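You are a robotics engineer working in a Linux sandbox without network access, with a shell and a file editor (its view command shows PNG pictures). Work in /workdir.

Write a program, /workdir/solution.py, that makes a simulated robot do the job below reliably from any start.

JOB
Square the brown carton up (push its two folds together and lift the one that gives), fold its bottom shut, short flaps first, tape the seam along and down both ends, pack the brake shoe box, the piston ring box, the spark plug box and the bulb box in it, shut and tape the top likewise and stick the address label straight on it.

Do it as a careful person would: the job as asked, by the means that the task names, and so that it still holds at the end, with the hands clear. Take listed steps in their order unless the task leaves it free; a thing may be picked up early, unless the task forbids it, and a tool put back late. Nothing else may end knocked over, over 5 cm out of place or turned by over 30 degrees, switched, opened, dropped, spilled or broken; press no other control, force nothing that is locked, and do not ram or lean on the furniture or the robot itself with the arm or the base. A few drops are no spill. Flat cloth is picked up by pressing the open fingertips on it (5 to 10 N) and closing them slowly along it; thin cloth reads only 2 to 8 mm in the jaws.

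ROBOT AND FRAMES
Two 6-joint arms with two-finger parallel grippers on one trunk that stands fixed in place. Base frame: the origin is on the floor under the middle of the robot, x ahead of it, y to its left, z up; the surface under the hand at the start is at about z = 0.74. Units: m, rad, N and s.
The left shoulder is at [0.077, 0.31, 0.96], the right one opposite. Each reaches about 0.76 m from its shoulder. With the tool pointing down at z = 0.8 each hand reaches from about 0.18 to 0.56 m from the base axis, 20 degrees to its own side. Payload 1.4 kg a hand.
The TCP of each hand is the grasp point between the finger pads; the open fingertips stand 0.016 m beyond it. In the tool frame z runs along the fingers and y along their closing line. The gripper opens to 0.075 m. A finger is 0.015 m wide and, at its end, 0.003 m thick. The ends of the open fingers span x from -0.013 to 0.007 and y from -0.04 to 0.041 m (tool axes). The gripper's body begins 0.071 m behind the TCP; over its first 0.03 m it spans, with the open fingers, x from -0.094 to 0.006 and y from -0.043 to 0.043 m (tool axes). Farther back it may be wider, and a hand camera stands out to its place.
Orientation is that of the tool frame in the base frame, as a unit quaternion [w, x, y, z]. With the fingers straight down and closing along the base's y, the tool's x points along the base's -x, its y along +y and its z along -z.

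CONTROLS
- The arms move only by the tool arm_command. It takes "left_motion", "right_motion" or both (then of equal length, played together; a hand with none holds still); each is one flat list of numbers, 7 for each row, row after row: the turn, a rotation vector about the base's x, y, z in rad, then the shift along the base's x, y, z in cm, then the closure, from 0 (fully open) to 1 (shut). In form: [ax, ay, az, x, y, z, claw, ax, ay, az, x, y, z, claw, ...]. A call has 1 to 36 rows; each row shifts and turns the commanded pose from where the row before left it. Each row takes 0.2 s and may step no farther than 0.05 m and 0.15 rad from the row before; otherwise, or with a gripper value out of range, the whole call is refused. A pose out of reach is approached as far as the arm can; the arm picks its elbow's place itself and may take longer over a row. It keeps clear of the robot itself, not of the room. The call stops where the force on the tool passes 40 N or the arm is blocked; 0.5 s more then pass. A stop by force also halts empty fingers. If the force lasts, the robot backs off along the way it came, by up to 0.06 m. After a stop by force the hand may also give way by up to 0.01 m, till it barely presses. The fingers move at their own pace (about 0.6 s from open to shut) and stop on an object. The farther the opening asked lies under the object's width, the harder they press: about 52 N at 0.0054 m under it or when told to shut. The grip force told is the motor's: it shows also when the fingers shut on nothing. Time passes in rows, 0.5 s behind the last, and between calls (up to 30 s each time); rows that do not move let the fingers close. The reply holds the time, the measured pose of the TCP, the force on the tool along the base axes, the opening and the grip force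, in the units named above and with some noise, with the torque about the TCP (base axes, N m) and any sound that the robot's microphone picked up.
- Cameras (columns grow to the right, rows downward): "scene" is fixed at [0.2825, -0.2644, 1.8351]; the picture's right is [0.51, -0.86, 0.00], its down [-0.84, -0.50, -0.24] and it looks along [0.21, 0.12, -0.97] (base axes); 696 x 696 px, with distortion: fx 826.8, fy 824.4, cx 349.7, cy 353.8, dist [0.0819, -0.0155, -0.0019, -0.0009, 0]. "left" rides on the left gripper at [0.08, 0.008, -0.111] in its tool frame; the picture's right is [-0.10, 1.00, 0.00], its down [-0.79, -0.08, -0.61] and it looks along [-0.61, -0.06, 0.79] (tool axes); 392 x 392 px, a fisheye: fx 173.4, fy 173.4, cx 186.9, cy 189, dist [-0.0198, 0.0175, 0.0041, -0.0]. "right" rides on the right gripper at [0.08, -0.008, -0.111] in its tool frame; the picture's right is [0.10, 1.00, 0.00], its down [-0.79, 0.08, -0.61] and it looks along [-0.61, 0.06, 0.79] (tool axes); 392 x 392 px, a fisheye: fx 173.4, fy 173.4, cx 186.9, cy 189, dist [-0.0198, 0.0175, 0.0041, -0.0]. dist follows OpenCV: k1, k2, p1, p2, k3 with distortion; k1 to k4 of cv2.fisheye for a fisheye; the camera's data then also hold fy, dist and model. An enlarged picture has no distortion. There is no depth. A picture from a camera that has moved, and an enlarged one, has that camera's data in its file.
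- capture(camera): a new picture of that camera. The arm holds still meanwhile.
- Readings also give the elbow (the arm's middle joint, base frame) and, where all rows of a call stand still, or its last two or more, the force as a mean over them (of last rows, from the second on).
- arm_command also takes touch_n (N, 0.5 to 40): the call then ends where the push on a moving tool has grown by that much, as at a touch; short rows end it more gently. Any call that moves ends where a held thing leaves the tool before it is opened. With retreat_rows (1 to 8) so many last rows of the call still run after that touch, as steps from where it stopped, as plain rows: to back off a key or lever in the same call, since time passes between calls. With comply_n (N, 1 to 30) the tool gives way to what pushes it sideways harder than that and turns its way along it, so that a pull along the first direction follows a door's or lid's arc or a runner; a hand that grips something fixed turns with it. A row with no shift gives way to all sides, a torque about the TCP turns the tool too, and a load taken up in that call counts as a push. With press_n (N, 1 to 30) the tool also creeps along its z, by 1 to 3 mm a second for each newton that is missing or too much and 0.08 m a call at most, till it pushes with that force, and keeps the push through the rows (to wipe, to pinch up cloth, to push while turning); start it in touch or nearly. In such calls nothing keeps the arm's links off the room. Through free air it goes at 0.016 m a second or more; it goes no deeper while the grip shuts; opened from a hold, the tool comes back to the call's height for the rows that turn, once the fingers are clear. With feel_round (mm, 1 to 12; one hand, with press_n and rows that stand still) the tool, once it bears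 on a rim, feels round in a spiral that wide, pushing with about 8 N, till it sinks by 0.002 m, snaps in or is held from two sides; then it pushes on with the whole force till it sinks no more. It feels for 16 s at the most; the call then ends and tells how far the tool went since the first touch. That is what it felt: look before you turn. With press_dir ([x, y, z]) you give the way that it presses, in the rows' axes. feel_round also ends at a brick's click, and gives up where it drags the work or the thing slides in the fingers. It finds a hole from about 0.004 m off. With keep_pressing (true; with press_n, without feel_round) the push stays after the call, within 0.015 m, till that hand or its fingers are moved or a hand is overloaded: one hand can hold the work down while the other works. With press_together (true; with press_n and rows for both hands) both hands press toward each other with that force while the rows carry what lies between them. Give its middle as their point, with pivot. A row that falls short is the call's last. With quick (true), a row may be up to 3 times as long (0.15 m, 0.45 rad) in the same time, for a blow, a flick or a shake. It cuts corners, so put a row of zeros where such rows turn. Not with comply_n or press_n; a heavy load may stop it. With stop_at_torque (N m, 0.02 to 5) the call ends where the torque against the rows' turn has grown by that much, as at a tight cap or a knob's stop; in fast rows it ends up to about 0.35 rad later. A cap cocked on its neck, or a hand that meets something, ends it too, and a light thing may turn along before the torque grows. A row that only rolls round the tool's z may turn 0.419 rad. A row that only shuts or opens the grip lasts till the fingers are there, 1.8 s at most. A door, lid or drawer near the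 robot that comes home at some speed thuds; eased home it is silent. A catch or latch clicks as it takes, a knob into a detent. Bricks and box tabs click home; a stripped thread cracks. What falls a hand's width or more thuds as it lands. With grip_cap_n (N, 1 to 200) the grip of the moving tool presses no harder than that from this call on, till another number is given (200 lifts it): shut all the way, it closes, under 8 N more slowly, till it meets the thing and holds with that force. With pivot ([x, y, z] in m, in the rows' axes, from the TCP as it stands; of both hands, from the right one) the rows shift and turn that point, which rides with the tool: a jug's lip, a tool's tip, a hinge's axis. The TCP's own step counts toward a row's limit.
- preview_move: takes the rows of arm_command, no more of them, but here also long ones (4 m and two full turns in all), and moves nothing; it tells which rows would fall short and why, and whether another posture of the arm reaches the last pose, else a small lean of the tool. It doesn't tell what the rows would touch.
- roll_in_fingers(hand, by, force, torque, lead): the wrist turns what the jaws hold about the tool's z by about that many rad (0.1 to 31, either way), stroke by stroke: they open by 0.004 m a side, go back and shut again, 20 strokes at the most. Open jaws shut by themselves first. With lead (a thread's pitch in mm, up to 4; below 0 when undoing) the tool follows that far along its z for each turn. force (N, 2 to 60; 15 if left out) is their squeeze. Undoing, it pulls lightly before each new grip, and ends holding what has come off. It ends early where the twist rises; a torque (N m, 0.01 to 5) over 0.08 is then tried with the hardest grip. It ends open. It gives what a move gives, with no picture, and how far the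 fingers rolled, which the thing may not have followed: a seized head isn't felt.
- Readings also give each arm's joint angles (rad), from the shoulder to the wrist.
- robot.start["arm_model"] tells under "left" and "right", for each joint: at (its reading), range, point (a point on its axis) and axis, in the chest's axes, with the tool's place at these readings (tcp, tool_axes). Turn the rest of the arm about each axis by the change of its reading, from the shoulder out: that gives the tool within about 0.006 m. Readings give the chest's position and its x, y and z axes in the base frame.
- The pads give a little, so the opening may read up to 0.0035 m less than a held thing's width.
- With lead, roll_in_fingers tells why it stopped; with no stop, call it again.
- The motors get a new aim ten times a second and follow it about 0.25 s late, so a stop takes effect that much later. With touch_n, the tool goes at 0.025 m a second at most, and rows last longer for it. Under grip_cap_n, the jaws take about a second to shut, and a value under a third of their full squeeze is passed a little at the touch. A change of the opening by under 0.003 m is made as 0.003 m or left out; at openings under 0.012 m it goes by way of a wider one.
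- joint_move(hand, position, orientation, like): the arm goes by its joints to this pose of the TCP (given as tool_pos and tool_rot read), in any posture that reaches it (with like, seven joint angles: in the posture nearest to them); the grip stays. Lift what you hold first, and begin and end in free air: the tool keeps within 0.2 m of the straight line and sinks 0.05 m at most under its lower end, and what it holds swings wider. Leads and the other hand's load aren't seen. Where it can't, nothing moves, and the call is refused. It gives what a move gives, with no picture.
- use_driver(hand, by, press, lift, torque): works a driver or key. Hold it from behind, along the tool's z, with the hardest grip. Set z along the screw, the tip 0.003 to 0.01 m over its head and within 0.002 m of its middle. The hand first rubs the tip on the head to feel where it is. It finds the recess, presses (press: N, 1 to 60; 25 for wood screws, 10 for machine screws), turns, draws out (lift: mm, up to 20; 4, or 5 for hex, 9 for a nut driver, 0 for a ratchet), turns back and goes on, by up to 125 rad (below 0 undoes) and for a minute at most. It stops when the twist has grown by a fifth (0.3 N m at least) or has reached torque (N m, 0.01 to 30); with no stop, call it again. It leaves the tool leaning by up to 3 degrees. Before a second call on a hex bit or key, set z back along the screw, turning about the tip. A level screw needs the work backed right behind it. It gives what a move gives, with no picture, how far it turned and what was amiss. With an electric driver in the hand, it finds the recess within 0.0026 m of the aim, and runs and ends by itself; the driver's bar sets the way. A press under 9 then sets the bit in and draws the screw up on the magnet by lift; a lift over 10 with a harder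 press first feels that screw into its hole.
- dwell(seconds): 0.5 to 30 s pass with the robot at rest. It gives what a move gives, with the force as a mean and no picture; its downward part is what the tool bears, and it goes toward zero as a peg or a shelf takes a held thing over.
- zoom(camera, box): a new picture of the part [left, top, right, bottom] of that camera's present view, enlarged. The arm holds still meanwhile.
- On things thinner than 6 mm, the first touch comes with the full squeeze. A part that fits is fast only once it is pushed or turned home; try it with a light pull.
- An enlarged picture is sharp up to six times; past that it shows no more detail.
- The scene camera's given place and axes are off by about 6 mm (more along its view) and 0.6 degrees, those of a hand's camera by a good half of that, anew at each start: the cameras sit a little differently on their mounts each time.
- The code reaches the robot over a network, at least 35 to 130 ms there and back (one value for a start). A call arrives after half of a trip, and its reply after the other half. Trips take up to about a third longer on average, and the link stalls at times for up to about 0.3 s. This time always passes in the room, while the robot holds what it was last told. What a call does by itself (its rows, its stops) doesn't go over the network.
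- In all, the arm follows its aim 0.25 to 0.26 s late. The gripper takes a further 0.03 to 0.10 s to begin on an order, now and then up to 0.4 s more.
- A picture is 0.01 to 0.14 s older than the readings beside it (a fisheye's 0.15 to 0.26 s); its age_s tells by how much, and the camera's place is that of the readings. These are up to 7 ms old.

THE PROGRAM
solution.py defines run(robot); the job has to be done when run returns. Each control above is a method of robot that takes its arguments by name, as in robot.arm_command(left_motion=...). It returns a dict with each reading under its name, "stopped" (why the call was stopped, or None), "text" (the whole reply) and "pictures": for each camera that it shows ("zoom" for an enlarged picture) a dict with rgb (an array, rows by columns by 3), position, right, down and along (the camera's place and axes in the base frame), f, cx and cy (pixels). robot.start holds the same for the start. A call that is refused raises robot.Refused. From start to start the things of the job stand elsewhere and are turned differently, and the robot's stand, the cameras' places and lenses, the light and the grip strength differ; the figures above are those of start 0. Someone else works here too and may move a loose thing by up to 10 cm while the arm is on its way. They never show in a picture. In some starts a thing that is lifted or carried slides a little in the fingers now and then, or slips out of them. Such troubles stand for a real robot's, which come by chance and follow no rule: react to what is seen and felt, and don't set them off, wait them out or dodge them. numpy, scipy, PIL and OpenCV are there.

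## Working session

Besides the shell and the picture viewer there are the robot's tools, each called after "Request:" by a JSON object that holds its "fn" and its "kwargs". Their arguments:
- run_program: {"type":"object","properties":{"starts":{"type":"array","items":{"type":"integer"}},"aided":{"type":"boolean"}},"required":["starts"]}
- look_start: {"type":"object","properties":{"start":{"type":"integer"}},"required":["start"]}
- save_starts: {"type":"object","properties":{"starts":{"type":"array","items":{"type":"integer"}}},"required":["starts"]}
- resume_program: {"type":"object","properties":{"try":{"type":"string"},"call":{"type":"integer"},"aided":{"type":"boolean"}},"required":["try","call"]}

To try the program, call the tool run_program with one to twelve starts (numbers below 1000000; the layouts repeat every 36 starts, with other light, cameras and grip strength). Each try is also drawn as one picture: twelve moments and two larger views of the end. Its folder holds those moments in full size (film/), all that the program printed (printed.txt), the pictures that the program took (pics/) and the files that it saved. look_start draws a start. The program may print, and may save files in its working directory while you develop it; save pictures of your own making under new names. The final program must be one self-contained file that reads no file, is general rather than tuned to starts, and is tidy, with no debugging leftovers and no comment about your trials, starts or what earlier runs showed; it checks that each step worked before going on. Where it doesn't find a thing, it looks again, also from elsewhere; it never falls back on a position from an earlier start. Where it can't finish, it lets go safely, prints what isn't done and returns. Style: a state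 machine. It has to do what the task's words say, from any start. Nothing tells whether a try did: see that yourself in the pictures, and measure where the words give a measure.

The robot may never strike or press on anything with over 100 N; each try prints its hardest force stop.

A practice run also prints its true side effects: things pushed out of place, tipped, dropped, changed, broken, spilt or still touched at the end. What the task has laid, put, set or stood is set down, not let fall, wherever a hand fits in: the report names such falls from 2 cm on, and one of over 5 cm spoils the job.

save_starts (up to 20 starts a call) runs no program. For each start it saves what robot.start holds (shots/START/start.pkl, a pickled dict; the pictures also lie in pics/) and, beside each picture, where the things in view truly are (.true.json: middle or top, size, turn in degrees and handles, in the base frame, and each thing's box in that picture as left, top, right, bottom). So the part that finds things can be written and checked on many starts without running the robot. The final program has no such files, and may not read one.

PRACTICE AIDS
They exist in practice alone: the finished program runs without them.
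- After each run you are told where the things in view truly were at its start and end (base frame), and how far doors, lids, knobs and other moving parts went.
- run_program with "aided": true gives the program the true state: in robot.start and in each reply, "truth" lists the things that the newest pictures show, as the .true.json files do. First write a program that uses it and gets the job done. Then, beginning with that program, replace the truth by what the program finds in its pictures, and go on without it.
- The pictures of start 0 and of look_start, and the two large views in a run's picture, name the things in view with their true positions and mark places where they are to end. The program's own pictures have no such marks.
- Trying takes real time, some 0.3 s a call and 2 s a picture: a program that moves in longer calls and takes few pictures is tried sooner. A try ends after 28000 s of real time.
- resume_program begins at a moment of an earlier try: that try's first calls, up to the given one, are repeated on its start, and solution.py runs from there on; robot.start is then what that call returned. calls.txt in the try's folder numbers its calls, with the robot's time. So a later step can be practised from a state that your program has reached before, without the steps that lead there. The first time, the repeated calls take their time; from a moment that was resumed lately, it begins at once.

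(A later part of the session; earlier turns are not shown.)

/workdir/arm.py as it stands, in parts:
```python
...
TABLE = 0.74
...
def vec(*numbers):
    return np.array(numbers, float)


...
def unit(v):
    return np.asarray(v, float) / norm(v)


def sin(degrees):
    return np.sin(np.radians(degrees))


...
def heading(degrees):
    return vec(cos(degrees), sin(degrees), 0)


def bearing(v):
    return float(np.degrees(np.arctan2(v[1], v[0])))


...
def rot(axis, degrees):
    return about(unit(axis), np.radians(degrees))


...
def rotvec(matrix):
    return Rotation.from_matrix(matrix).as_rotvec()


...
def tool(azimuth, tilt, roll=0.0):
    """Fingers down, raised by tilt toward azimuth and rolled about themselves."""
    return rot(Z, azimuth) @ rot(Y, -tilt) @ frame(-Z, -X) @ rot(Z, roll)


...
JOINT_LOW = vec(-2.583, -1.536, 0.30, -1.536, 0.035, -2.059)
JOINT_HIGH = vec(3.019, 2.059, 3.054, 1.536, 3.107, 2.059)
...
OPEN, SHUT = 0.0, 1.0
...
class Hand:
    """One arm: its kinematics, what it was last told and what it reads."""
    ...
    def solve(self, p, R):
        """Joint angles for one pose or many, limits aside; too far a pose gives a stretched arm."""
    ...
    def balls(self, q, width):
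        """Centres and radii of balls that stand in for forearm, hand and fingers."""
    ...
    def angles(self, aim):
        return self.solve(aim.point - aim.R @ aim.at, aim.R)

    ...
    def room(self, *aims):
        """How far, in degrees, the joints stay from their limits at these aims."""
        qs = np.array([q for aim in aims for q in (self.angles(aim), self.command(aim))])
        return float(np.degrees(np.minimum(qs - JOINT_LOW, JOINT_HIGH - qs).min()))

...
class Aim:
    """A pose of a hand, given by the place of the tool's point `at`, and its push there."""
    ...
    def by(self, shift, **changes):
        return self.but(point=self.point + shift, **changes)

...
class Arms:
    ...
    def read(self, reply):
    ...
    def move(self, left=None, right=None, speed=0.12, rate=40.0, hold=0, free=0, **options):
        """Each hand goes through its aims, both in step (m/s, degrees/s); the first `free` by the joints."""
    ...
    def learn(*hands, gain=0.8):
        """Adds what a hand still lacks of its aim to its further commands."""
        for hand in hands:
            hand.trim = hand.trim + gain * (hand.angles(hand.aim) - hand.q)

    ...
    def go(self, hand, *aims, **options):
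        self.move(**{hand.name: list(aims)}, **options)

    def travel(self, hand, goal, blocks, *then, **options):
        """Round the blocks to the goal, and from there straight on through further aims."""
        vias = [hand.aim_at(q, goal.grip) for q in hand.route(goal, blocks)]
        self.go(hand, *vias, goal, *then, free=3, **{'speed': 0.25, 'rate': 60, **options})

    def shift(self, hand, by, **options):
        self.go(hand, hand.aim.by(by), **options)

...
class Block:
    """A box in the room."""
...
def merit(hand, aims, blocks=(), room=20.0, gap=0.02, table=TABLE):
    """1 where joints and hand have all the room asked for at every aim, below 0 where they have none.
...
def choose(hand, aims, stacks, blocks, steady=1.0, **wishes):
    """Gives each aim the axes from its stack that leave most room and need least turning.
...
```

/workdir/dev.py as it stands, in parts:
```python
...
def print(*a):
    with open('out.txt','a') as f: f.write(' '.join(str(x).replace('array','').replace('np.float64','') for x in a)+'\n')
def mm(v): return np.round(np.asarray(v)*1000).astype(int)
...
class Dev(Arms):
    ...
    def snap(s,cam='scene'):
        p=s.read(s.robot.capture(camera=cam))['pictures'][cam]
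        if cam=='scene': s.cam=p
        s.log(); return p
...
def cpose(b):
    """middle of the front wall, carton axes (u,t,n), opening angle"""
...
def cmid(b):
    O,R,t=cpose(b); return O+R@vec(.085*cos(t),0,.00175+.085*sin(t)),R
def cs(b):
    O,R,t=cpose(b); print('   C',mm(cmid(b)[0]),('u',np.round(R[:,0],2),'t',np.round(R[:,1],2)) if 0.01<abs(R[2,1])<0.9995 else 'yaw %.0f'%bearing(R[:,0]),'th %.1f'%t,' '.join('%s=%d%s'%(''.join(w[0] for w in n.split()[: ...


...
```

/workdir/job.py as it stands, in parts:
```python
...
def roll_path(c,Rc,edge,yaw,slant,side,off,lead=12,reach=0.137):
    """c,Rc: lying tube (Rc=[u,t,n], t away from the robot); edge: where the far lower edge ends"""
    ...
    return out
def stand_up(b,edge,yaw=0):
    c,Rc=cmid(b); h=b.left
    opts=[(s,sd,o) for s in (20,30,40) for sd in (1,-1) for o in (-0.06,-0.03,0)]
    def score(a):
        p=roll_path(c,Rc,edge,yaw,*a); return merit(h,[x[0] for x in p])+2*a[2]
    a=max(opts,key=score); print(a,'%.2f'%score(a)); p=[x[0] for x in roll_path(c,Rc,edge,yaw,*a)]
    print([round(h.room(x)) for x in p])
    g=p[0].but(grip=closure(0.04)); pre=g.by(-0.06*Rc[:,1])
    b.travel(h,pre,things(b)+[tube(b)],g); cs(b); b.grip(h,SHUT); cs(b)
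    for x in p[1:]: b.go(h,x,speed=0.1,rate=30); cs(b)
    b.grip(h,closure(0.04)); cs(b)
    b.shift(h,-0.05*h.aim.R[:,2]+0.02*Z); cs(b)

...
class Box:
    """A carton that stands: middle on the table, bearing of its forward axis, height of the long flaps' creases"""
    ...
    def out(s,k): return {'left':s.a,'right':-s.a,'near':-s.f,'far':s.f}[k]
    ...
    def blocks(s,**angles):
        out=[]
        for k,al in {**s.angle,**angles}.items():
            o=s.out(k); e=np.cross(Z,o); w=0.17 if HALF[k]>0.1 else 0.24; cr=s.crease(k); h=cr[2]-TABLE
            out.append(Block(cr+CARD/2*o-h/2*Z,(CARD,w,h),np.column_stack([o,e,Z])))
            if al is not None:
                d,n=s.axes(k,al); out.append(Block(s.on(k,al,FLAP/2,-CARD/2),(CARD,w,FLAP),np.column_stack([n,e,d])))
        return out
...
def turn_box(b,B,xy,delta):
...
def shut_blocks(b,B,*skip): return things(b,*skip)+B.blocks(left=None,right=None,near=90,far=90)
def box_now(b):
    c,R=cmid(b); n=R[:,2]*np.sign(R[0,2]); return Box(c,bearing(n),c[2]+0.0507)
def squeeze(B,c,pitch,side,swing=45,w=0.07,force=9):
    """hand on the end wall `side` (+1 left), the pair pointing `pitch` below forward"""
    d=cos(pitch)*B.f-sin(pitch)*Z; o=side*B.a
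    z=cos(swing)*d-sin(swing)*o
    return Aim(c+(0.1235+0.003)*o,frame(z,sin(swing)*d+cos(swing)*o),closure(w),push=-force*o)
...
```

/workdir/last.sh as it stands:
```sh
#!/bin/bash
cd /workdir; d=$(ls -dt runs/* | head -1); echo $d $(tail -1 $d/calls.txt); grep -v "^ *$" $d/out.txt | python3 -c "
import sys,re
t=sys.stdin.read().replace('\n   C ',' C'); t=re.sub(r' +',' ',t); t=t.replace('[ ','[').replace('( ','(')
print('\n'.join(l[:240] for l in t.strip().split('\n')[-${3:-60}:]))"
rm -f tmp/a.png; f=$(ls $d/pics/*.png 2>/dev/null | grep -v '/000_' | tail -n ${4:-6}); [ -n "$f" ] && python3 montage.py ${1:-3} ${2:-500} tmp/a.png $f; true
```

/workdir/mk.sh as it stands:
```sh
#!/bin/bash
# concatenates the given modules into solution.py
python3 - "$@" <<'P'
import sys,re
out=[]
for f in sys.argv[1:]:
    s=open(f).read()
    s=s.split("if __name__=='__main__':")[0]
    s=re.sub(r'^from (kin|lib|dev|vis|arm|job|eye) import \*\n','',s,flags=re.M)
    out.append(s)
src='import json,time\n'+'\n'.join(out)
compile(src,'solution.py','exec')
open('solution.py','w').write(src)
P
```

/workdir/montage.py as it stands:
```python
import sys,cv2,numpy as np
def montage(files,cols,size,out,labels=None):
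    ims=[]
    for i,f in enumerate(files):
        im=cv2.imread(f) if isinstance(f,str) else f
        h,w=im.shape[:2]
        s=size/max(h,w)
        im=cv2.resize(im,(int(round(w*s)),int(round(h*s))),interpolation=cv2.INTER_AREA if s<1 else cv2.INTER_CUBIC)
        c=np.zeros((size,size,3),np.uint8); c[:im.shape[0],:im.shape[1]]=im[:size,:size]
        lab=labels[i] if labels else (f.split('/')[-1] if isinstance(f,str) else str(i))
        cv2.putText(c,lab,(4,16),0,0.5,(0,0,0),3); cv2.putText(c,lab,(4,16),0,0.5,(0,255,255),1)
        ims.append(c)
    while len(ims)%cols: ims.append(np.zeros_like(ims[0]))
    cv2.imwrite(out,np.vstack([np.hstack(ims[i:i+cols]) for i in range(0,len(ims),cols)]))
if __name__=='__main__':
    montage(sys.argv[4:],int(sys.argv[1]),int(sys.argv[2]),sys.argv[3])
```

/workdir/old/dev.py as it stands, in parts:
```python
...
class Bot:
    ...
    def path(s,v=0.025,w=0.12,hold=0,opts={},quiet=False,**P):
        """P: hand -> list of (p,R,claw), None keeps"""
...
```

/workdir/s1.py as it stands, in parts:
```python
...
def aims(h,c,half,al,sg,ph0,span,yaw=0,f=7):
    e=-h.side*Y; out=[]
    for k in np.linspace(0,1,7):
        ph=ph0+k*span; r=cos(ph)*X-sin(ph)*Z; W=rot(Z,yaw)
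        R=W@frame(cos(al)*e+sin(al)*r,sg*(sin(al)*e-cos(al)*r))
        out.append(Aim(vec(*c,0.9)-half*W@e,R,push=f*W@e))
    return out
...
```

View /workdir/tmp/a.png

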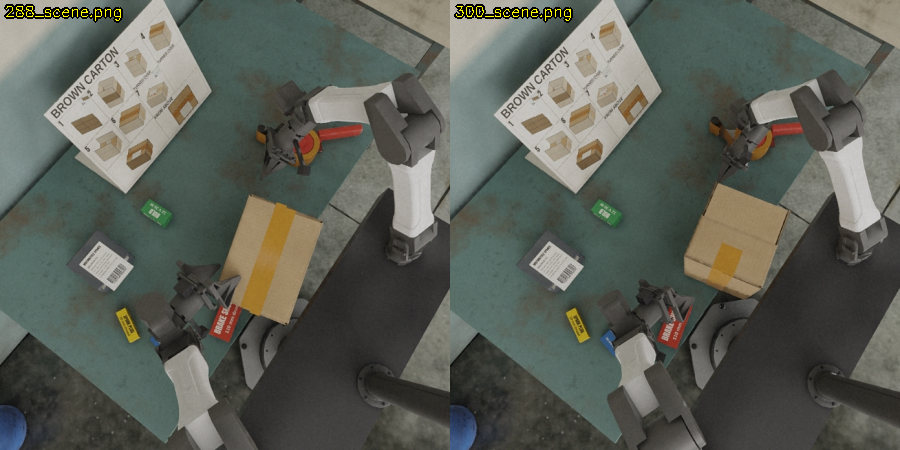

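```bash
cd /workdir; python3 - <<'E'
s=open('job.py').read()
s=s[:s.index('def squeeze(')]
s+='''
def tip_plan(h,B,xy,d=0.04,rise=0.025,high=0.127):
    """aims of a hand that has a pad on an end wall and its other finger on the near wall while the box tips forward"""
    o=h.side*B.a; B2=Box(xy,0,0); aims=[];stacks=[];blocks=[]; e=np.sqrt(0.075**2-d*d-rise*rise)
    P=vec(*B.c[:2],TABLE)+(d-0.0885)*B.f+high*Z; end=vec(*xy,TABLE)+(0.177-d)*Z
    for phi in (0,15,30,45,60,75,90):
        T=rot(B.a,phi); arm=T@((d-0.177)*B.f+high*Z)
        p=P+phi/90*(end-P); p[2]=TABLE+arm[2]+0.004*sin(2*phi)
        y=T@unit(e*o+d*B.f-rise*Z); z0=unit(T@B.f-y*(y@T@B.f))
        st=np.concatenate([rot(y,np.arange(-60,61,6))@np.column_stack([np.cross(s*y,z0),s*y,z0]) for s in (1,-1)])
        st=st[st[:,:,2]@(-o)>0.05]
        aims.append(Aim(p+0.1235*o-0.0375*y,None,OPEN)); stacks.append(st)
        blocks.append([Block(p-arm+T@(-0.0885*B.f+0.095*Z),(0.177-0.012,0.247-0.012,0.19),T@B.R)])
    return choose(h,aims,stacks,blocks,gap=0.002,steady=0.3)
'''
open('job.py','w').write(s)
E
cat > tmp/t.py <<'E'
import sys; sys.path.insert(0,'/workdir')
from job import *
import builtins; P=builtins.print
L,R=Hand('left'),Hand('right'); L.other,R.other=R,L
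R.q=R.angles(Aim(vec(0.3,-0.6,1),tool(-30,30)));R.width=0;L.q=L.angles(Aim(vec(0.3,0.6,1),tool(30,30)));L.width=0
for xy in ((0.37,-0.13),(0.42,-0.13)):
  for yaw in (0,10,20):
    for rise in (0,0.025):
      B=Box(xy,yaw,0.927); o=[]
      for h in (L,R):
        l,m=tip_plan(h,B,(xy[0]+0.01,xy[1]),rise=rise); o.append((round(m,2),[round(h.room(a)) for a in l[::2]],[round(np.degrees(np.arctan2(-a.R[2,2],a.R[:,2]@B.f))) for a in l[::2]]))
      P(xy,yaw,rise,o)
E
python3 tmp/t.py | sed 's/np.float64//g'
```

```text
(0.37, -0.13) 0 0 [((1.65), [51, 46, 51, 54], [53, 44, 46, 49]), ((1.0), [18, 32, 41, 40], [53, 51, 53, 56])]
(0.37, -0.13) 0 0.025 [((1.65), [43, 52, 60, 51], [59, 58, 59, 64]), ((1.46), [26, 37, 43, 45], [59, 51, 52, 59])]
(0.37, -0.13) 10 0 [((1.65), [57, 59, 60, 57], [53, 58, 60, 62]), ((1.28), [23, 34, 43, 42], [53, 44, 46, 49])]
(0.37, -0.13) 10 0.025 [((1.65), [43, 50, 53, 39], [59, 58, 59, 64]), ((1.65), [37, 38, 46, 53], [59, 51, 52, 59])]
(0.37, -0.13) 20 0 [((1.65), [48, 58, 56, 43], [47, 51, 53, 56]), ((1.65), [31, 38, 40, 48], [53, 44, 46, 49])]
(0.37, -0.13) 20 0.025 [((1.47), [47, 50, 41, 27], [59, 58, 59, 64]), ((1.65), [42, 36, 43, 55], [59, 51, 52, 59])]
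(0.42, -0.13) 0 0 [((1.65), [58, 53, 59, 63], [53, 44, 46, 49]), ((1.44), [26, 34, 43, 44], [53, 44, 46, 49])]
(0.42, -0.13) 0 0.025 [((1.65), [51, 62, 67, 55], [59, 58, 59, 64]), ((1.65), [35, 44, 52, 56], [59, 51, 52, 59])]
(0.42, -0.13) 10 0 [((1.65), [62, 66, 68, 61], [53, 58, 60, 62]), ((1.65), [32, 43, 46, 54], [53, 44, 46, 49])]
(0.42, -0.13) 10 0.025 [((1.65), [50, 57, 57, 43], [59, 58, 59, 64]), ((1.65), [45, 39, 47, 60], [59, 51, 52, 59])]
(0.42, -0.13) 20 0 [((1.65), [52, 63, 61, 48], [47, 51, 53, 56]), ((1.65), [36, 35, 38, 48], [47, 37, 39, 43])]
(0.42, -0.13) 20 0.025 [((1.65), [52, 57, 45, 31], [59, 58, 59, 64]), ((1.65), [42, 36, 42, 52], [59, 51, 52, 59])]
```

```bash
cd /workdir; sed -i 's/def stand_up(b,edge,yaw=0):/def stand_up(b,edge,yaw=0,reach=0.137):/; s/p=roll_path(c,Rc,edge,yaw,\*a); return/p=roll_path(c,Rc,edge,yaw,*a,reach=reach); return/; s/for x in roll_path(c,Rc,edge,yaw,\*a)\]/for x in roll_path(c,Rc,edge,yaw,*a,reach=reach)]/' job.py
sed -i 's/^    c,Rc=cmid(b); h=b.left$/    c,Rc=cmid(b); h=b.left; t=Rc[:,1]*np.sign(Rc[0,1]); Rc=np.column_stack([np.cross(t,Z),t,Z])/' job.py
cat > exp.py <<'E'
from job import *
@guard
def run(b):
    B=box_now(b); L,R=b.hands; bl=shut_blocks(b,B); b.quiet=True
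    (l,m),(r,mr)=[tip_plan(h,B,(0.375,-0.13)) for h in (L,R)]
    off=lambda h,a,n=-B.f: a.by(0.02*h.side*B.a+0.02*n)
    on=lambda h,a: a.by(0.002*h.side*B.a,push=-6*h.side*B.a+0.3*Z)
    b.travel(L,off(L,l[0]).by(0.02*B.a-0.02*B.f),bl,off(L,l[0])); b.travel(R,off(R,r[0]).by(-0.02*B.a-0.02*B.f),bl,off(R,r[0])); b.learn(L,R); b.quiet=False
    b.move(l[0].by(0.012*B.a),r[0].by(-0.012*B.a),speed=0.04); cs(b); b.move(on(L,l[0]),on(R,r[0]),speed=0.03); cs(b)
    for i in range(1,7): b.move(on(L,l[i]),on(R,r[i]),speed=0.05,rate=25); cs(b)
    b.move([l[-1],off(L,l[-1],Z)],[r[-1],off(R,r[-1],Z)],speed=0.05); cs(b); L.trim*=0; R.trim*=0; b.snap()
    if abs(cmid(b)[1][2,1])>0.1: return
    b.quiet=True; b.go(R,R.aim.by(0.05*Z-0.1*B.a)); b.shift(L,0.04*Z+0.02*B.a); stand_up(b,vec(0.38,-0.13,TABLE)-0.0885*heading(10),10,0.054); b.snap()
E
./mk.sh arm.py dev.py job.py exp.py
```

```text
(no output)
```

Request:
{"fn": "resume_program", "kwargs": {"try": "051_start20", "call": 218, "aided": true}}

```text
start 20: the program ran to its end; ended at 614 s after 27 calls; force stops 0; side effects: none; picture: runs/053_start20/film.png
truly, at the start (base frame, m): brown carton middle [0.45, -0.165, 0.742], turned -90.0 degrees; brake shoe box middle [0.313, 0.063, 0.758], turned -77.0 degrees; brown carton inside top [0.405, -0.165, 0.828], turned -90.0 degrees; piston ring box middle [0.407, 0.212, 0.75], turned 168.0 degrees; spark plug box middle [0.509, 0.239, 0.752], turned 155.0 degrees; bulb box middle [0.638, -0.043, 0.759], turned 2.0 degrees; address label middle [0.635, 0.15, 0.815], turned -90.0 degrees; brown carton front bottom flap middle [0.356, -0.165, 0.742], turned to 0.0 degrees (shut 90.0, open 0.0); brown carton left bottom flap middle [0.36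, -0.13, 0.749], turned to 0.0 degrees (shut 90.0, open 0.0); brown carton left wall middle [0.45, -0.13, 0.749], turned to 2.0 degrees (shut 90.0, open 0.0); brown carton back bottom flap middle [0.356, -0.335, 0.752], turned to 0.0 degrees (shut 90.0, open 0.0); brown carton back wall middle [0.45, -0.335, 0.752], turned to 178.0 degrees (shut 90.0, open 0.0); brown carton left top flap middle [0.54, -0.13, 0.749], turned to 0.0 degrees (shut 90.0, open 0.0); brown carton front top flap middle [0.544, -0.165, 0.742], turned to 0.0 degrees (shut 90.0, open 0.0); brown carton back top flap middle [0.544, -0.335, 0.752], turned to 0.0 degrees (shut 90.0, open 0.0); label feeder middle [0.661, 0.15, 0.777], turned -90.0 degrees
truly, at the end (base frame, m): brown carton middle [0.367, -0.134, 0.742], turned 110.0 degrees; brake shoe box middle [0.313, 0.063, 0.758], turned -77.0 degrees; piston ring box middle [0.407, 0.212, 0.75], turned 168.0 degrees; spark plug box middle [0.509, 0.239, 0.752], turned 155.0 degrees; bulb box middle [0.638, -0.043, 0.759], turned 2.0 degrees; address label middle [0.635, 0.15, 0.815], turned -90.0 degrees; brown carton back wall middle [0.365, -0.128, 0.915], turned to 91.9 degrees (shut 90.0, open 0.0); brown carton back bottom flap middle [0.413, -0.111, 0.872], turned to 90.2 degrees (shut 90.0, open 0.0); brown carton right bottom flap middle [0.383, -0.041, 0.83], turned to 89.9 degrees (shut 90.0, open 0.0); brown carton left bottom flap middle [0.437, -0.189, 0.827], turned to 89.9 degrees (shut 90.0, open 0.0); brown carton back top flap middle [0.277, -0.161, 0.916], turned to -0.9 degrees (shut 90.0, open 0.0); brown carton left wall middle [0.408, -0.245, 0.829], turned to 88.1 degrees (shut 90.0, open 0.0); brown carton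 front bottom flap middle [0.415, -0.116, 0.785], turned to 90.2 degrees (shut 90.0, open 0.0); brown carton right wall middle [0.324, -0.017, 0.829], turned to 88.1 degrees (shut 90.0, open 0.0); brown carton left top flap middle [0.323, -0.275, 0.829], turned to 1.4 degrees (shut 90.0, open 0.0); brown carton right top flap middle [0.24, -0.047, 0.828], turned to -1.1 degrees (shut 90.0, open 0.0)
truly, parts that move: brown carton front bottom flap turns from 90 (shut) to 0 (open) degrees: 0 at the start, 0 to 90.3 on the way, 90.2 at the end; brown carton left bottom flap turns from 90 (shut) to 0 (open) degrees: 0 at the start, 0 to 90 on the way, 89.9 at the end; brown carton left wall turns from 90 (shut) to 0 (open) degrees: 2 at the start, 2 to 88.1 on the way, 88.1 at the end; brown carton back bottom flap turns from 90 (shut) to 0 (open) degrees: 0 at the start, 0 to 90.3 on the way, 90.2 at the end; brown carton back wall turns from 90 (shut) to 0 (open) degrees: 178 at the start, 91.9 to 178 on the way, 91.9 at the end; brown carton left top flap turns from 90 (shut) to 0 (open) degrees: 0 at the start, 0 to 1.4 on the way, 1.4 at the end; brown carton front top flap turns from 90 (shut) to 0 (open) degrees: 0 at the start, 0 to 1.1 on the way, 1.1 at the end; brown carton back top flap turns from 90 (shut) to 0 (open) degrees: 0 at the start, -0.9 to 1.3 on the way, -0.9 at the end
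```

```bash
cd /workdir; ./last.sh 2 450 40 2 | sed 's/th 88.1 bb=[0-9]* fb=[0-9]*//; s/lb=.. rb=..//'
```

```text
runs/053_start20 245 613.6 s capture
resumed 051_start20 209 dt -0.10 d 0.009
#212 | l [267 -70 878] e[-2 1 -1] r[0 0 0] F[-2 3 0] | r [346 -271 879] e[1 -1 -1] r[0 0 0] F[-4 1 -1] C[375 -144 876] yaw 112 ?  
#213 | l [271 -85 884] e[-2 -4 4] r[-1 0 0] F[-5 10 0] | r [345 -259 881] e[4 2 2] r[2 0 -1] F[5 -8 -2] C[381 -148 877] yaw 113 ?  
#214 | l [286 -80 921] e[1 -6 4] r[-1 -1 0] F[-2 4 -3] | r [354 -254 917] e[1 0 -1] r[0 0 0] F[2 -4 -2] C[388 -146 895] ('u', ([-0.38, 0.93, 0. ]), 't', ([-0.24, -0.1 , -0.97])) ?  
#215 | l [299 -71 948] e[2 -5 5] r[-2 -1 0] F[-2 5 -3] | r [365 -245 941] e[-1 1 -2] r[0 1 0] F[-2 -2 -1] C[392 -139 903] ('u', ([-0.38, 0.93, 0.01]), 't', ([-0.44, -0.17, -0.88])) ?  
#216 | l [311 -63 958] e[0 -4 4] r[-1 -1 -1] F[-1 4 -2] | r [382 -237 955] e[3 2 1] r[1 -1 1] F[-2 -4 -2] C[397 -133 901] ('u', ([-0.4 , 0.92, -0. ]), 't', ([-0.6 , -0.26, -0.76])) ?  
#217 | l [328 -54 955] e[3 -3 6] r[-1 -1 0] F[-4 10 0] | r [400 -229 952] e[6 2 3] r[1 -3 1] F[-1 -5 -1] C[407 -127 895] ('u', ([-0.41, 0.91, 0. ]), 't', ([-0.65, -0.29, -0.71])) ?  
#218 | l [358 -41 949] e[19 2 19] r[-1 -5 2] F[-5 11 3] | r [425 -219 947] e[18 5 17] r[2 -6 1] F[-1 -5 2] C[427 -120 885] ('u', ([-0.39, 0.92, 0. ]), 't', ([-0.74, -0.32, -0.6 ])) ?  
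#219 | l [363 -38 907] e[11 -3 10] r[-1 -2 0] F[-4 6 0] | r [446 -210 912] e[25 6 15] r[3 -6 0] F[3 -8 2] C[412 -124 831] ('u', ([-0.4 , 0.92, 0. ]), 't', ([-0.91, -0.4 , 0.06]))   
#220 | l [347 -21 919] e[1 -3 2] r[0 0 0] F[3 -3 1] | r [432 -232 918] e[4 1 1] r[1 -1 -1] F[-6 2 -1] C[405 -124 829] yaw 111   
(40, -1, 0) 1.48
[27, 33, 44, 57, 67, 61, 60, 58, 58]
 STOP a move was cut short: left hand out of reach, approached as far as the arm can C[405 -124 829] yaw 111 ? ? C[405 -124 829] yaw 111 th 88.1 bb=90 fb=90? lb=90 rb=90? C[422 -117 837] ('u', ([-0.36, 0.93, -0
```

View /workdir/tmp/a.png

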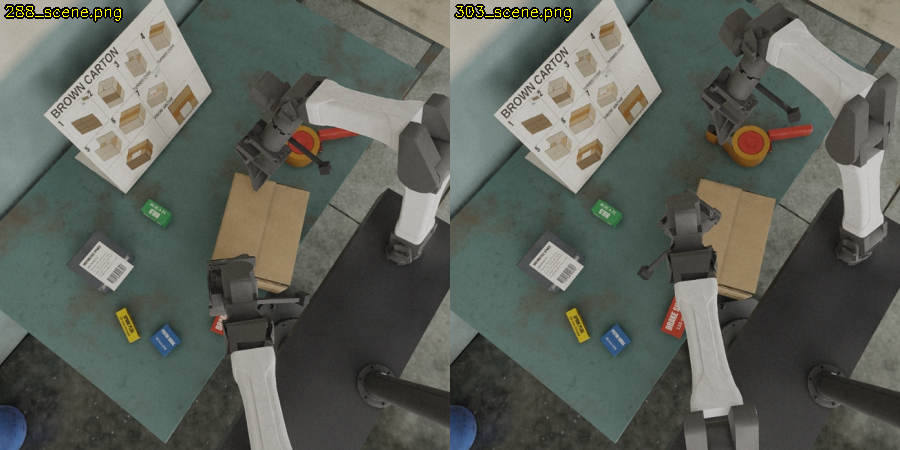

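```bash
cd /workdir; python3 - <<'E'
s=open('job.py').read()
s=s.replace("def tip_plan(h,B,xy,d=0.04,rise=0.025,high=0.127):","def tip_plan(h,B,xy,d=0.04,rise=0.025,high=0.127,pitch=(45,85)):")
s=s.replace("st=st[st[:,:,2]@(-o)>0.05]","p_=np.degrees(np.arctan2(-st[:,2,2],st[:,:,2]@B.f)); st=st[np.argsort(abs(p_-np.interp(phi,[0,90],pitch)))[:2]]")
s=s.replace("rot(y,np.arange(-60,61,6))","rot(y,np.arange(-70,71,2))")
open('job.py','w').write(s)
E
cat > tmp/t.py <<'E'
import sys; sys.path.insert(0,'/workdir')
from job import *
import builtins; P=builtins.print
L,R=Hand('left'),Hand('right'); L.other,R.other=R,L
R.q=R.angles(Aim(vec(0.3,-0.6,1),tool(-30,30)));R.width=0;L.q=L.angles(Aim(vec(0.3,0.6,1),tool(30,30)));L.width=0
for xy in ((0.37,-0.13),(0.42,-0.13)):
  for end in ((0.42,-0.1),(0.45,-0.08)):
    for pitch in ((45,85),(35,80),(35,95)):
      B=Box(xy,18,0.927); o=[]
      for h in (L,R):
        l,m=tip_plan(h,B,end,pitch=pitch); o.append((round(m,2),[round(h.room(a)) for a in l[::2]]))
      P(xy,end,pitch,o)
trunk=[Block((0,0,0.85),(0.16,0.4,0.4))]
for c in ((0.42,-0.1),(0.45,-0.08)):
    t=heading(18); Rc=np.column_stack([np.cross(t,Z),t,Z]); res=[]
    for s in (30,40,50,60,70):
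      for sd in (1,-1):
        for o in (-0.1,-0.08,-0.06):
            p=[x[0] for x in roll_path(vec(*c,0.8285),Rc,vec(0.38,-0.13,TABLE)-0.0885*t,18,s,sd,o,reach=0.054)]
            p=[p[0].by(-0.05*p[0].R[:,2])]+p
            res.append((round(float(merit(L,p,trunk,gap=0.04)),2),s,sd,o,[round(L.room(a)) for a in p[::3]]))
    P(c,sorted(res,reverse=True)[:4])
E
python3 tmp/t.py | sed 's/np.float64//g'
```

```text
(0.37, -0.13) (0.42, -0.1) (45, 85) [((1.65), [38, 50, 51, 45]), ((0.67), [32, 34, 21, 11])]
(0.37, -0.13) (0.42, -0.1) (35, 80) [((1.65), [35, 46, 50, 43]), ((1.08), [26, 37, 28, 19])]
(0.37, -0.13) (0.42, -0.1) (35, 95) [((1.65), [35, 48, 53, 49]), ((-0.61), [26, 37, 14, -13])]
(0.37, -0.13) (0.45, -0.08) (45, 85) [((1.65), [38, 50, 54, 49]), ((0.29), [32, 35, 21, 4])]
(0.37, -0.13) (0.45, -0.08) (35, 80) [((1.65), [35, 46, 53, 47]), ((0.81), [26, 37, 28, 14])]
(0.37, -0.13) (0.45, -0.08) (35, 95) [((1.65), [35, 48, 56, 53]), ((-0.96), [26, 38, 14, -19])]
(0.42, -0.13) (0.42, -0.1) (45, 85) [((1.65), [42, 54, 53, 45]), ((0.67), [32, 33, 19, 11])]
(0.42, -0.13) (0.42, -0.1) (35, 80) [((1.65), [38, 50, 51, 43]), ((1.08), [27, 37, 26, 19])]
(0.42, -0.13) (0.42, -0.1) (35, 95) [((1.65), [38, 53, 54, 49]), ((-0.61), [27, 36, 12, -13])]
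(0.42, -0.13) (0.45, -0.08) (45, 85) [((1.65), [42, 55, 55, 49]), ((0.29), [32, 34, 19, 4])]
(0.42, -0.13) (0.45, -0.08) (35, 80) [((1.65), [38, 50, 54, 47]), ((0.81), [27, 37, 26, 14])]
(0.42, -0.13) (0.45, -0.08) (35, 95) [((1.65), [38, 53, 57, 53]), ((-0.96), [27, 37, 11, -19])]
(0.42, -0.1) [(-0.52, 70, -1, -0.06, [-4, 33, 45, 50]), (-0.65, 70, -1, -0.08, [-8, 29, 41, 46]), (-0.82, 70, -1, -0.1, [-13, 24, 37, 42]), (-1.12, 60, -1, -0.06, [7, 40, 54, 58])]
(0.45, -0.08) [(-0.34, 70, -1, -0.06, [-6, 32, 45, 50]), (-0.37, 60, -1, -0.06, [4, 39, 54, 58]), (-0.51, 60, -1, -0.08, [1, 34, 50, 53]), (-0.56, 70, -1, -0.08, [-11, 28, 41, 46])]
```

```bash
cd /workdir; cat > tmp/t.py <<'E'
import sys; sys.path.insert(0,'/workdir')
from job import *
import builtins; P=builtins.print
L,R=Hand('left'),Hand('right'); L.other,R.other=R,L
R.q=R.angles(Aim(vec(0.3,-0.6,1),tool(-30,30)));R.width=0;L.q=L.angles(Aim(vec(0.3,0.6,1),tool(30,30)));L.width=0
trunk=[Block((0,0,0.85),(0.12,0.4,0.4))]
for yaw in (0,-8):
  for end in ((0.44,-0.1),(0.48,-0.1),(0.48,-0.05)):
    for pitch in ((35,90),):
      B=Box((0.39,-0.1),yaw,0.927); o=[]
      for h in (L,R):
        l,m=tip_plan(h,B,end,pitch=pitch); o.append((round(m,2),[round(h.room(a)) for a in l[::2]]))
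      P(yaw,end,pitch,o)
    t=heading(yaw); Rc=np.column_stack([np.cross(t,Z),t,Z]); res=[]
    for s in (20,30,40,50):
      for sd in (1,-1):
        for o in (-0.08,-0.04,0):
            p=[x[0] for x in roll_path(vec(*end,0.8285),Rc,vec(0.38,-0.13,TABLE)-0.0885*heading(18),18,s,sd,o,reach=0.054)]
            p=[p[0].by(-0.045*p[0].R[:,2])]+p
            res.append((round(float(merit(L,p,trunk,gap=0.04)),2),s,sd,o,[round(L.room(a)) for a in p[::3]]))
    P('    ',sorted(res,reverse=True)[:3])
E
python3 tmp/t.py | sed 's/np.float64//g'
```

```text
0 (0.44, -0.1) (35, 90) [((1.3), [23, 50, 59, 37]), ((0.54), [9, 42, 42, 24])]
     [(0.6, 50, -1, 0, [11, 58, 77, 75]), (0.31, 50, -1, -0.04, [5, 48, 69, 72]), (0.3, 40, -1, 0, [20, 52, 60, 61])]
0 (0.48, -0.1) (35, 90) [((1.3), [23, 53, 56, 27]), ((0.54), [9, 45, 40, 17])]
     [(0.98, 40, -1, 0, [20, 55, 60, 61]), (0.83, 40, -1, -0.04, [15, 56, 63, 71]), (0.83, 30, -1, 0, [29, 46, 41, 43])]
0 (0.48, -0.05) (35, 90) [((1.3), [23, 51, 56, 27]), ((0.54), [9, 44, 45, 22])]
     [(0.76, 40, -1, 0, [14, 56, 60, 61]), (0.74, 30, -1, 0, [23, 47, 41, 43]), (0.65, 30, -1, -0.04, [18, 47, 47, 55])]
-8 (0.44, -0.1) (35, 90) [((1.32), [25, 55, 52, 24]), ((0.22), [3, 35, 50, 34])]
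     [(0.54, 40, -1, 0, [13, 57, 60, 61]), (0.46, 40, -1, -0.04, [8, 54, 63, 71]), (0.38, 50, -1, 0, [6, 55, 77, 75])]
-8 (0.48, -0.1) (35, 90) [((-0.1), [25, 58, 48, -4]), ((0.22), [3, 37, 49, 29])]
     [(0.98, 30, -1, 0, [22, 50, 41, 43]), (0.94, 30, -1, -0.04, [17, 51, 47, 55]), (0.84, 20, -1, -0.08, [20, 43, 34, 44])]
-8 (0.48, -0.05) (35, 90) [((0.34), [25, 56, 47, 5]), ((0.22), [3, 37, 53, 34])]
     [(0.86, 30, -1, 0, [16, 50, 41, 43]), (0.71, 20, -1, -0.04, [18, 43, 28, 37]), (0.63, 30, -1, -0.04, [11, 52, 47, 55])]
```

```bash
cd /workdir; sed -i 's/for s in (20,30,40) for sd in (1,-1) for o in (-0.06,-0.03,0)/for s in (30,40) for sd in (-1,) for o in (-0.03,0)/; s/pre=g.by(-0.06\*Rc\[:,1\])/pre=g.by(-0.045*Rc[:,1])/' job.py
cat > exp.py <<'E'
from job import *
@guard
def run(b):
    B=box_now(b); L,R=b.hands; b.quiet=True
    turn_box(b,B,(0.39,-0.125),-bearing(B.f)); B=box_now(b); bl=shut_blocks(b,B)
    (l,m),(r,mr)=[tip_plan(h,B,(0.48,-0.115),pitch=(42,84)) for h in (L,R)]
    off=lambda h,a,n=-B.f: a.by(0.02*h.side*B.a+0.02*n)
    on=lambda h,a: a.by(0.002*h.side*B.a,push=-5*h.side*B.a+0.3*Z)
    b.travel(L,off(L,l[0]).by(0.02*B.a+0.02*Z),bl,off(L,l[0])); b.travel(R,off(R,r[0]).by(-0.02*B.a+0.02*Z),bl,off(R,r[0])); b.learn(L,R); b.quiet=False
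    b.move(l[0].by(0.012*B.a),r[0].by(-0.012*B.a),speed=0.04); b.move(on(L,l[0]),on(R,r[0]),speed=0.03); cs(b)
    for i in range(1,7): b.move(on(L,l[i]),on(R,r[i]),speed=0.05,rate=25); cs(b)
    b.move([l[-1],off(L,l[-1],Z)],[r[-1],off(R,r[-1],Z)],speed=0.05); cs(b); L.trim*=0; R.trim*=0; b.snap()
    if abs(cmid(b)[1][2,1])>0.1: return
    b.quiet=True; b.go(R,R.aim.by(0.05*Z-0.1*B.a-0.05*B.f)); b.shift(L,0.04*Z-0.03*B.f); stand_up(b,vec(0.38,-0.13,TABLE)-0.0885*heading(18),18,0.054); b.snap()
E
./mk.sh arm.py dev.py job.py exp.py
python3 - <<'E'
s=open('/workdir/dev.py').read()
s=s.replace("""('u',np.round(R[:,0],2),'t',np.round(R[:,1],2)) if 0.01<abs(R[2,1])<0.9995 else 'yaw %.0f'%bearing(R[:,0]),'th %.1f'%t,' '.join('%s=%d%s'%(''.join(w[0] for w in n.split()[:2]),t['now'],'' if n in b.seen else '?') for n,t in sorted(b.T.items()) if 'flap' in n and abs(t['now'])>1.5),[n for n in b.seen if 'tape' in n and 'gun' not in n] or '')""","""'y%.0f p%.0f'%(bearing(R[:,0]),np.degrees(np.arccos(-R[2,1])))+(' r%.0f'%np.degrees(np.arcsin(R[2,0])) if abs(R[2,0])>0.03 else '')+(' th%.0f'%t if abs(t-89)>3 else ''),' '.join('%s=%d%s'%(''.join(w[0] for w in n.split()[:2]),t['now'],'' if n in b.seen else '?') for n,t in sorted(b.T.items()) if 'flap' in n and abs(t['now'])>2.5 and not (b.mem.get('done','-') in n and t['now']>87)))""")
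s=s.replace("    O,R,t=cpose(b); print('   C'","    O,R,t=cpose(b); print('   C'")
open('/workdir/dev.py','w').write(s)
E
cd /workdir; sed -i "s/B=box_now(b); L,R=b.hands; b.quiet=True/B=box_now(b); L,R=b.hands; b.quiet=True; b.mem['done']='bottom'/" exp.py; ./mk.sh arm.py dev.py job.py exp.py; sed -i 's/l\[:240\]/l[:400]/' last.sh
```

```text
(no output)
```

Request:
{"fn": "resume_program", "kwargs": {"try": "051_start20", "call": 218, "aided": true}}

```text
start 20: the program ran to its end; ended at 609 s after 18 calls; force stops 0; side effects: none; picture: runs/054_start20/film.png
truly, at the start (base frame, m): brown carton middle [0.45, -0.165, 0.742], turned -90.0 degrees; brake shoe box middle [0.313, 0.063, 0.758], turned -77.0 degrees; brown carton inside top [0.405, -0.165, 0.828], turned -90.0 degrees; piston ring box middle [0.407, 0.212, 0.75], turned 168.0 degrees; spark plug box middle [0.509, 0.239, 0.752], turned 155.0 degrees; bulb box middle [0.638, -0.043, 0.759], turned 2.0 degrees; address label middle [0.635, 0.15, 0.815], turned -90.0 degrees; brown carton front bottom flap middle [0.356, -0.165, 0.742], turned to 0.0 degrees (shut 90.0, open 0.0); brown carton left bottom flap middle [0.36, -0.13, 0.749], turned to 0.0 degrees (shut 90.0, open 0.0); brown carton left wall middle [0.45, -0.13, 0.749], turned to 2.0 degrees (shut 90.0, open 0.0); brown carton back bottom flap middle [0.356, -0.335, 0.752], turned to 0.0 degrees (shut 90.0, open 0.0); brown carton back wall middle [0.45, -0.335, 0.752], turned to 178.0 degrees (shut 90.0, open 0.0); brown carton left top flap middle [0.54, -0.13, 0.749], turned to 0.0 degrees (shut 90.0, open 0.0); brown carton front top flap middle [0.544, -0.165, 0.742], turned to 0.0 degrees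 (shut 90.0, open 0.0); brown carton back top flap middle [0.544, -0.335, 0.752], turned to 0.0 degrees (shut 90.0, open 0.0); label feeder middle [0.661, 0.15, 0.777], turned -90.0 degrees
truly, at the end (base frame, m): brown carton middle [0.604, -0.125, 0.882], turned 87.0 degrees; brake shoe box middle [0.313, 0.063, 0.758], turned -77.0 degrees; brown carton inside top [0.518, -0.118, 0.926], turned 87.0 degrees; piston ring box middle [0.407, 0.212, 0.75], turned 168.0 degrees; spark plug box middle [0.509, 0.239, 0.752], turned 155.0 degrees; bulb box middle [0.649, -0.046, 0.759], turned -2.0 degrees; address label middle [0.635, 0.15, 0.815], turned -90.0 degrees; brown carton left bottom flap middle [0.514, -0.194, 0.932], turned to 89.9 degrees (shut 90.0, open 0.0); brown carton left wall middle [0.51, -0.239, 0.887], turned to 88.1 degrees (shut 90.0, open 0.0); brown carton right bottom flap middle [0.521, -0.037, 0.925], turned to 89.9 degrees (shut 90.0, open 0.0); brown carton right wall middle [0.525, 0.004, 0.876], turned to 88.1 degrees (shut 90.0, open 0.0); brown carton back bottom flap middle [0.474, -0.11, 0.932], turned to 90.2 degrees (shut 90.0, open 0.0); brown carton front bottom flap middle [0.561, -0.12, 0.932], turned to 90.2 degrees (shut 90.0, open 0.0); brown carton left top flap middle [0.51, -0.243, 0.797], turned to 0.5 degrees (shut 90.0, open 0.0); brown carton back wall middle [0.431, -0.109, 0.882], turned to 91.9 degrees (shut 90.0, open 0.0); brown carton right top flap middle [0.525, 0.0, 0.786], turned to 0.0 degrees (shut 90.0, open 0.0)
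truly, parts that move: brown carton front bottom flap turns from 90 (shut) to 0 (open) degrees: 0 at the start, 0 to 90.3 on the way, 90.2 at the end; brown carton left bottom flap turns from 90 (shut) to 0 (open) degrees: 0 at the start, 0 to 90 on the way, 89.9 at the end; brown carton left wall turns from 90 (shut) to 0 (open) degrees: 2 at the start, 2 to 88.1 on the way, 88.1 at the end; brown carton back bottom flap turns from 90 (shut) to 0 (open) degrees: 0 at the start, 0 to 90.3 on the way, 90.2 at the end; brown carton back wall turns from 90 (shut) to 0 (open) degrees: 178 at the start, 91.9 to 178 on the way, 91.9 at the end; brown carton left top flap turns from 90 (shut) to 0 (open) degrees: 0 at the start, 0 to 0.5 on the way, 0.5 at the end; brown carton front top flap turns from 90 (shut) to 0 (open) degrees: 0 at the start, 0 to 0 on the way, 0 at the end; brown carton back top flap turns from 90 (shut) to 0 (open) degrees: 0 at the start, -8.1 to 1.3 on the way, -8.1 at the end
```

```bash
cd /workdir; ./last.sh 2 450 40 2
```

```text
runs/054_start20 236 608.5 s capture
resumed 051_start20 209 dt -0.10 d 0.009
left straddle 16 (1, 16)
right straddle 14 (-1, 24) C[369 -150 877] y109 p0 C[389 -129 876] y87 p0 C[388 -129 876] y87 p0 
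 STOP a move was cut short: right hand out of reach, approached as far as the arm can
 STOP a move was cut short: right hand out of reach, approached as far as the arm can
#218 | l [307 -11 878] e[0 0 0] r[0 0 0] F[-2 2 0] | r [270 -287 934] e[0 0 0] r[0 0 0] F[3 0 1]
 STOP a move was cut short: right hand out of reach, approached as far as the arm can
#219 | l [313 -18 885] e[0 0 0] r[0 0 0] F[-3 3 1] | r [270 -287 934] e[0 0 0] r[0 0 0] F[3 -2 2] C[388 -129 876] y87 p0 
 STOP a move was cut short: right hand out of reach, approached as far as the arm can
#220 | l [323 -26 898] e[0 0 0] r[0 0 0] F[-2 2 0] | r [269 -285 933] e[0 0 0] r[0 0 0] F[2 -1 2] C[389 -132 876] y87 p0 
#221 | l [385 -30 945] e[4 -4 2] r[0 0 0] F[-3 6 -2] | r [361 -214 936] e[-9 4 -7] r[0 2 1] F[-4 -4 -2] C[434 -127 878] y88 p1 
#222 | l [415 -30 960] e[5 -6 6] r[-1 -1 0] F[-5 6 -2] | r [392 -210 950] e[-7 6 -4] r[1 0 1] F[-5 -3 -2] C[459 -124 883] y87 p5 
#223 | l [443 -28 953] e[3 -5 4] r[-1 0 0] F[-6 7 -2] | r [421 -208 946] e[-7 7 -4] r[2 0 1] F[-5 -3 -3] C[483 -121 880] y87 p2 
#224 | l [470 -28 949] e[1 -7 19] r[-3 0 0] F[-7 6 1] | r [450 -209 936] e[-8 4 6] r[2 0 1] F[-7 -6 1] C[505 -121 876] y87 p0 
#225 | l [499 -30 946] e[1 -11 49] r[-6 0 0] F[-6 9 7] | r [481 -212 910] e[-6 0 13] r[1 -1 0] F[-7 -7 4] C[525 -124 876] y86 p0 bt=-8
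#226 | l [495 -18 946] e[-4 -16 29] r[-5 2 0] F[-3 0 2] | r [482 -227 920] e[-4 3 3] r[1 -1 0] F[-7 2 -2] C[518 -118 881] y86 p2 r-2 bt=-8?
```

View /workdir/tmp/a.png

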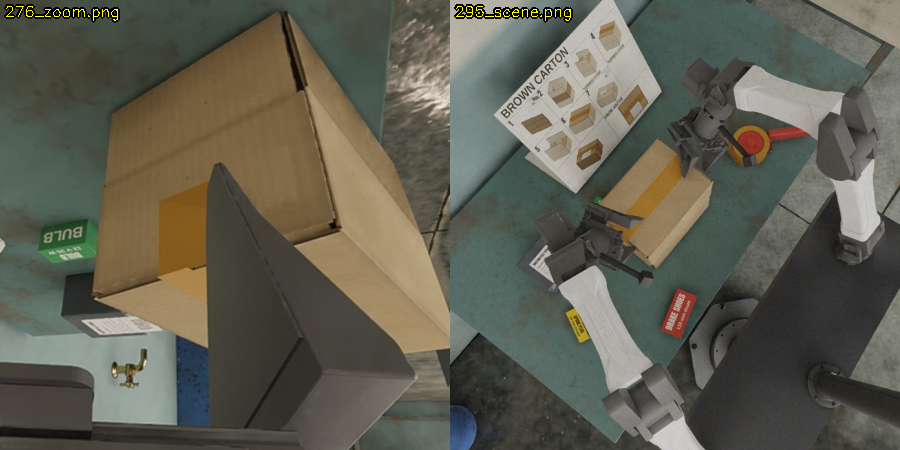

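```bash
cd /workdir; cat > exp.py <<'E'
from job import *
@guard
def run(b):
    h=b.right; rng=np.random.default_rng(1); out=[]
    p0,R0=h.sent
    for i in range(260):
        for _ in range(1000):
            R=tool(rng.uniform(-50,80),rng.uniform(0,90),rng.uniform(-115,115)); p=vec(0.42,rng.uniform(-0.55,0.05),rng.uniform(0.76,1.05))
            qs=np.array([h.solve(p-k*0.01*X,R) for k in range(32)]); ok=((qs>JOINT_LOW+0.05)&(qs<JOINT_HIGH-0.05)).all(1); n=np.argmin(np.r_[ok,False])
            if n>15 and h.balls(qs[n-1],0.075)[0][:-5,0].min()<0.13: break
        rows=[*rotvec(R@R0.T),*(100*(p-p0)),0.0]+[0,0,0,-1,0,0,0.0]*(n-1)
        r=b.robot.preview_move(right_motion=[float(x) for x in rows]); out.append((p,R,n,r['text']))
    pickle.dump(out,open('prev.pkl','wb'))
    for o in out[:6]: print(o[2],o[3][:500])
E
./mk.sh arm.py dev.py job.py exp.py
```

```text
(no output)
```

Request:
{"fn": "run_program", "kwargs": {"starts": [20], "aided": true}}

```text
start 20: the program ran to its end; ended at 27 s after 260 calls; force stops 0; side effects: none; picture: runs/055_start20/film.png
truly, at the start (base frame, m): brown carton middle [0.45, -0.165, 0.742], turned -90.0 degrees; brake shoe box middle [0.313, 0.063, 0.758], turned -77.0 degrees; brown carton inside top [0.405, -0.165, 0.828], turned -90.0 degrees; piston ring box middle [0.407, 0.212, 0.75], turned 168.0 degrees; spark plug box middle [0.509, 0.239, 0.752], turned 155.0 degrees; bulb box middle [0.638, -0.043, 0.759], turned 2.0 degrees; address label middle [0.635, 0.15, 0.815], turned -90.0 degrees; brown carton front bottom flap middle [0.356, -0.165, 0.742], turned to 0.0 degrees (shut 90.0, open 0.0); brown carton left bottom flap middle [0.36, -0.13, 0.749], turned to 0.0 degrees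 (shut 90.0, open 0.0); brown carton left wall middle [0.45, -0.13, 0.749], turned to 2.0 degrees (shut 90.0, open 0.0); brown carton back bottom flap middle [0.356, -0.335, 0.752], turned to 0.0 degrees (shut 90.0, open 0.0); brown carton back wall middle [0.45, -0.335, 0.752], turned to 178.0 degrees (shut 90.0, open 0.0); brown carton left top flap middle [0.54, -0.13, 0.749], turned to 0.0 degrees (shut 90.0, open 0.0); brown carton front top flap middle [0.544, -0.165, 0.742], turned to 0.0 degrees (shut 90.0, open 0.0); brown carton back top flap middle [0.544, -0.335, 0.752], turned to 0.0 degrees (shut 90.0, open 0.0); label feeder middle [0.661, 0.15, 0.777], turned -90.0 degrees
truly, at the end (base frame, m): brown carton middle [0.45, -0.165, 0.742], turned -90.0 degrees; brake shoe box middle [0.313, 0.063, 0.758], turned -77.0 degrees; brown carton inside top [0.405, -0.165, 0.828], turned -90.0 degrees; piston ring box middle [0.407, 0.212, 0.75], turned 168.0 degrees; spark plug box middle [0.509, 0.239, 0.752], turned 155.0 degrees; bulb box middle [0.638, -0.043, 0.759], turned 2.0 degrees; address label middle [0.635, 0.15, 0.815], turned -90.0 degrees; brown carton front bottom flap middle [0.356, -0.165, 0.742], turned to 0.0 degrees (shut 90.0, open 0.0); brown carton left bottom flap middle [0.36, -0.13, 0.749], turned to 0.0 degrees (shut 90.0, open 0.0); brown carton left wall middle [0.45, -0.13, 0.749], turned to 2.0 degrees (shut 90.0, open 0.0); brown carton back bottom flap middle [0.356, -0.335, 0.752], turned to 0.0 degrees (shut 90.0, open 0.0); brown carton back wall middle [0.45, -0.335, 0.752], turned to 178.0 degrees (shut 90.0, open 0.0); brown carton left top flap middle [0.54, -0.13, 0.749], turned to 0.0 degrees (shut 90.0, open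 0.0); brown carton front top flap middle [0.544, -0.165, 0.742], turned to 0.0 degrees (shut 90.0, open 0.0); brown carton back top flap middle [0.544, -0.335, 0.752], turned to 0.0 degrees (shut 90.0, open 0.0); label feeder middle [0.661, 0.15, 0.777], turned -90.0 degrees
truly, parts that move: brown carton front bottom flap turns from 90 (shut) to 0 (open) degrees: 0 at the start, 0 to 0 on the way, 0 at the end; brown carton left bottom flap turns from 90 (shut) to 0 (open) degrees: 0 at the start, 0 to 0 on the way, 0 at the end; brown carton left wall turns from 90 (shut) to 0 (open) degrees: 2 at the start, 2 to 2 on the way, 2 at the end; brown carton back bottom flap turns from 90 (shut) to 0 (open) degrees: 0 at the start, 0 to 0 on the way, 0 at the end; brown carton back wall turns from 90 (shut) to 0 (open) degrees: 178 at the start, 178 to 178 on the way, 178 at the end; brown carton left top flap turns from 90 (shut) to 0 (open) degrees: 0 at the start, 0 to 0 on the way, 0 at the end; brown carton front top flap turns from 90 (shut) to 0 (open) degrees: 0 at the start, 0 to 0 on the way, 0 at the end; brown carton back top flap turns from 90 (shut) to 0 (open) degrees: 0 at the start, 0 to 0 on the way, 0 at the end
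```

```bash
cd /workdir; ./last.sh 2 450 30 2
```

```text
runs/055_start20 260 27.2 s preview_move
32 right hand would fall short: row 19, 20, 21, 22, 23, 24, 25, 26, 27, 28, 29, 30, 31, 32 (row 19: the arm would meet the robot's body; short by 0.009 m and 0.0 rad; no clear posture reaches the last pose from here)
32 right hand would fall short: row 24, 25, 26, 27, 28, 29, 30, 31, 32 (row 24: the arm would meet the robot's body; short by 0.011 m and 0.0 rad; no clear posture reaches the last pose from here)
32 every row is in reach
30 right hand would fall short: row 21, 22, 23, 24, 25, 26, 27, 28, 29, 30 (row 21: the arm would meet the robot's body; short by 0.004 m and 0.0 rad; no clear posture reaches the last pose from here)
27 every row is in reach
23 every row is in reach
```

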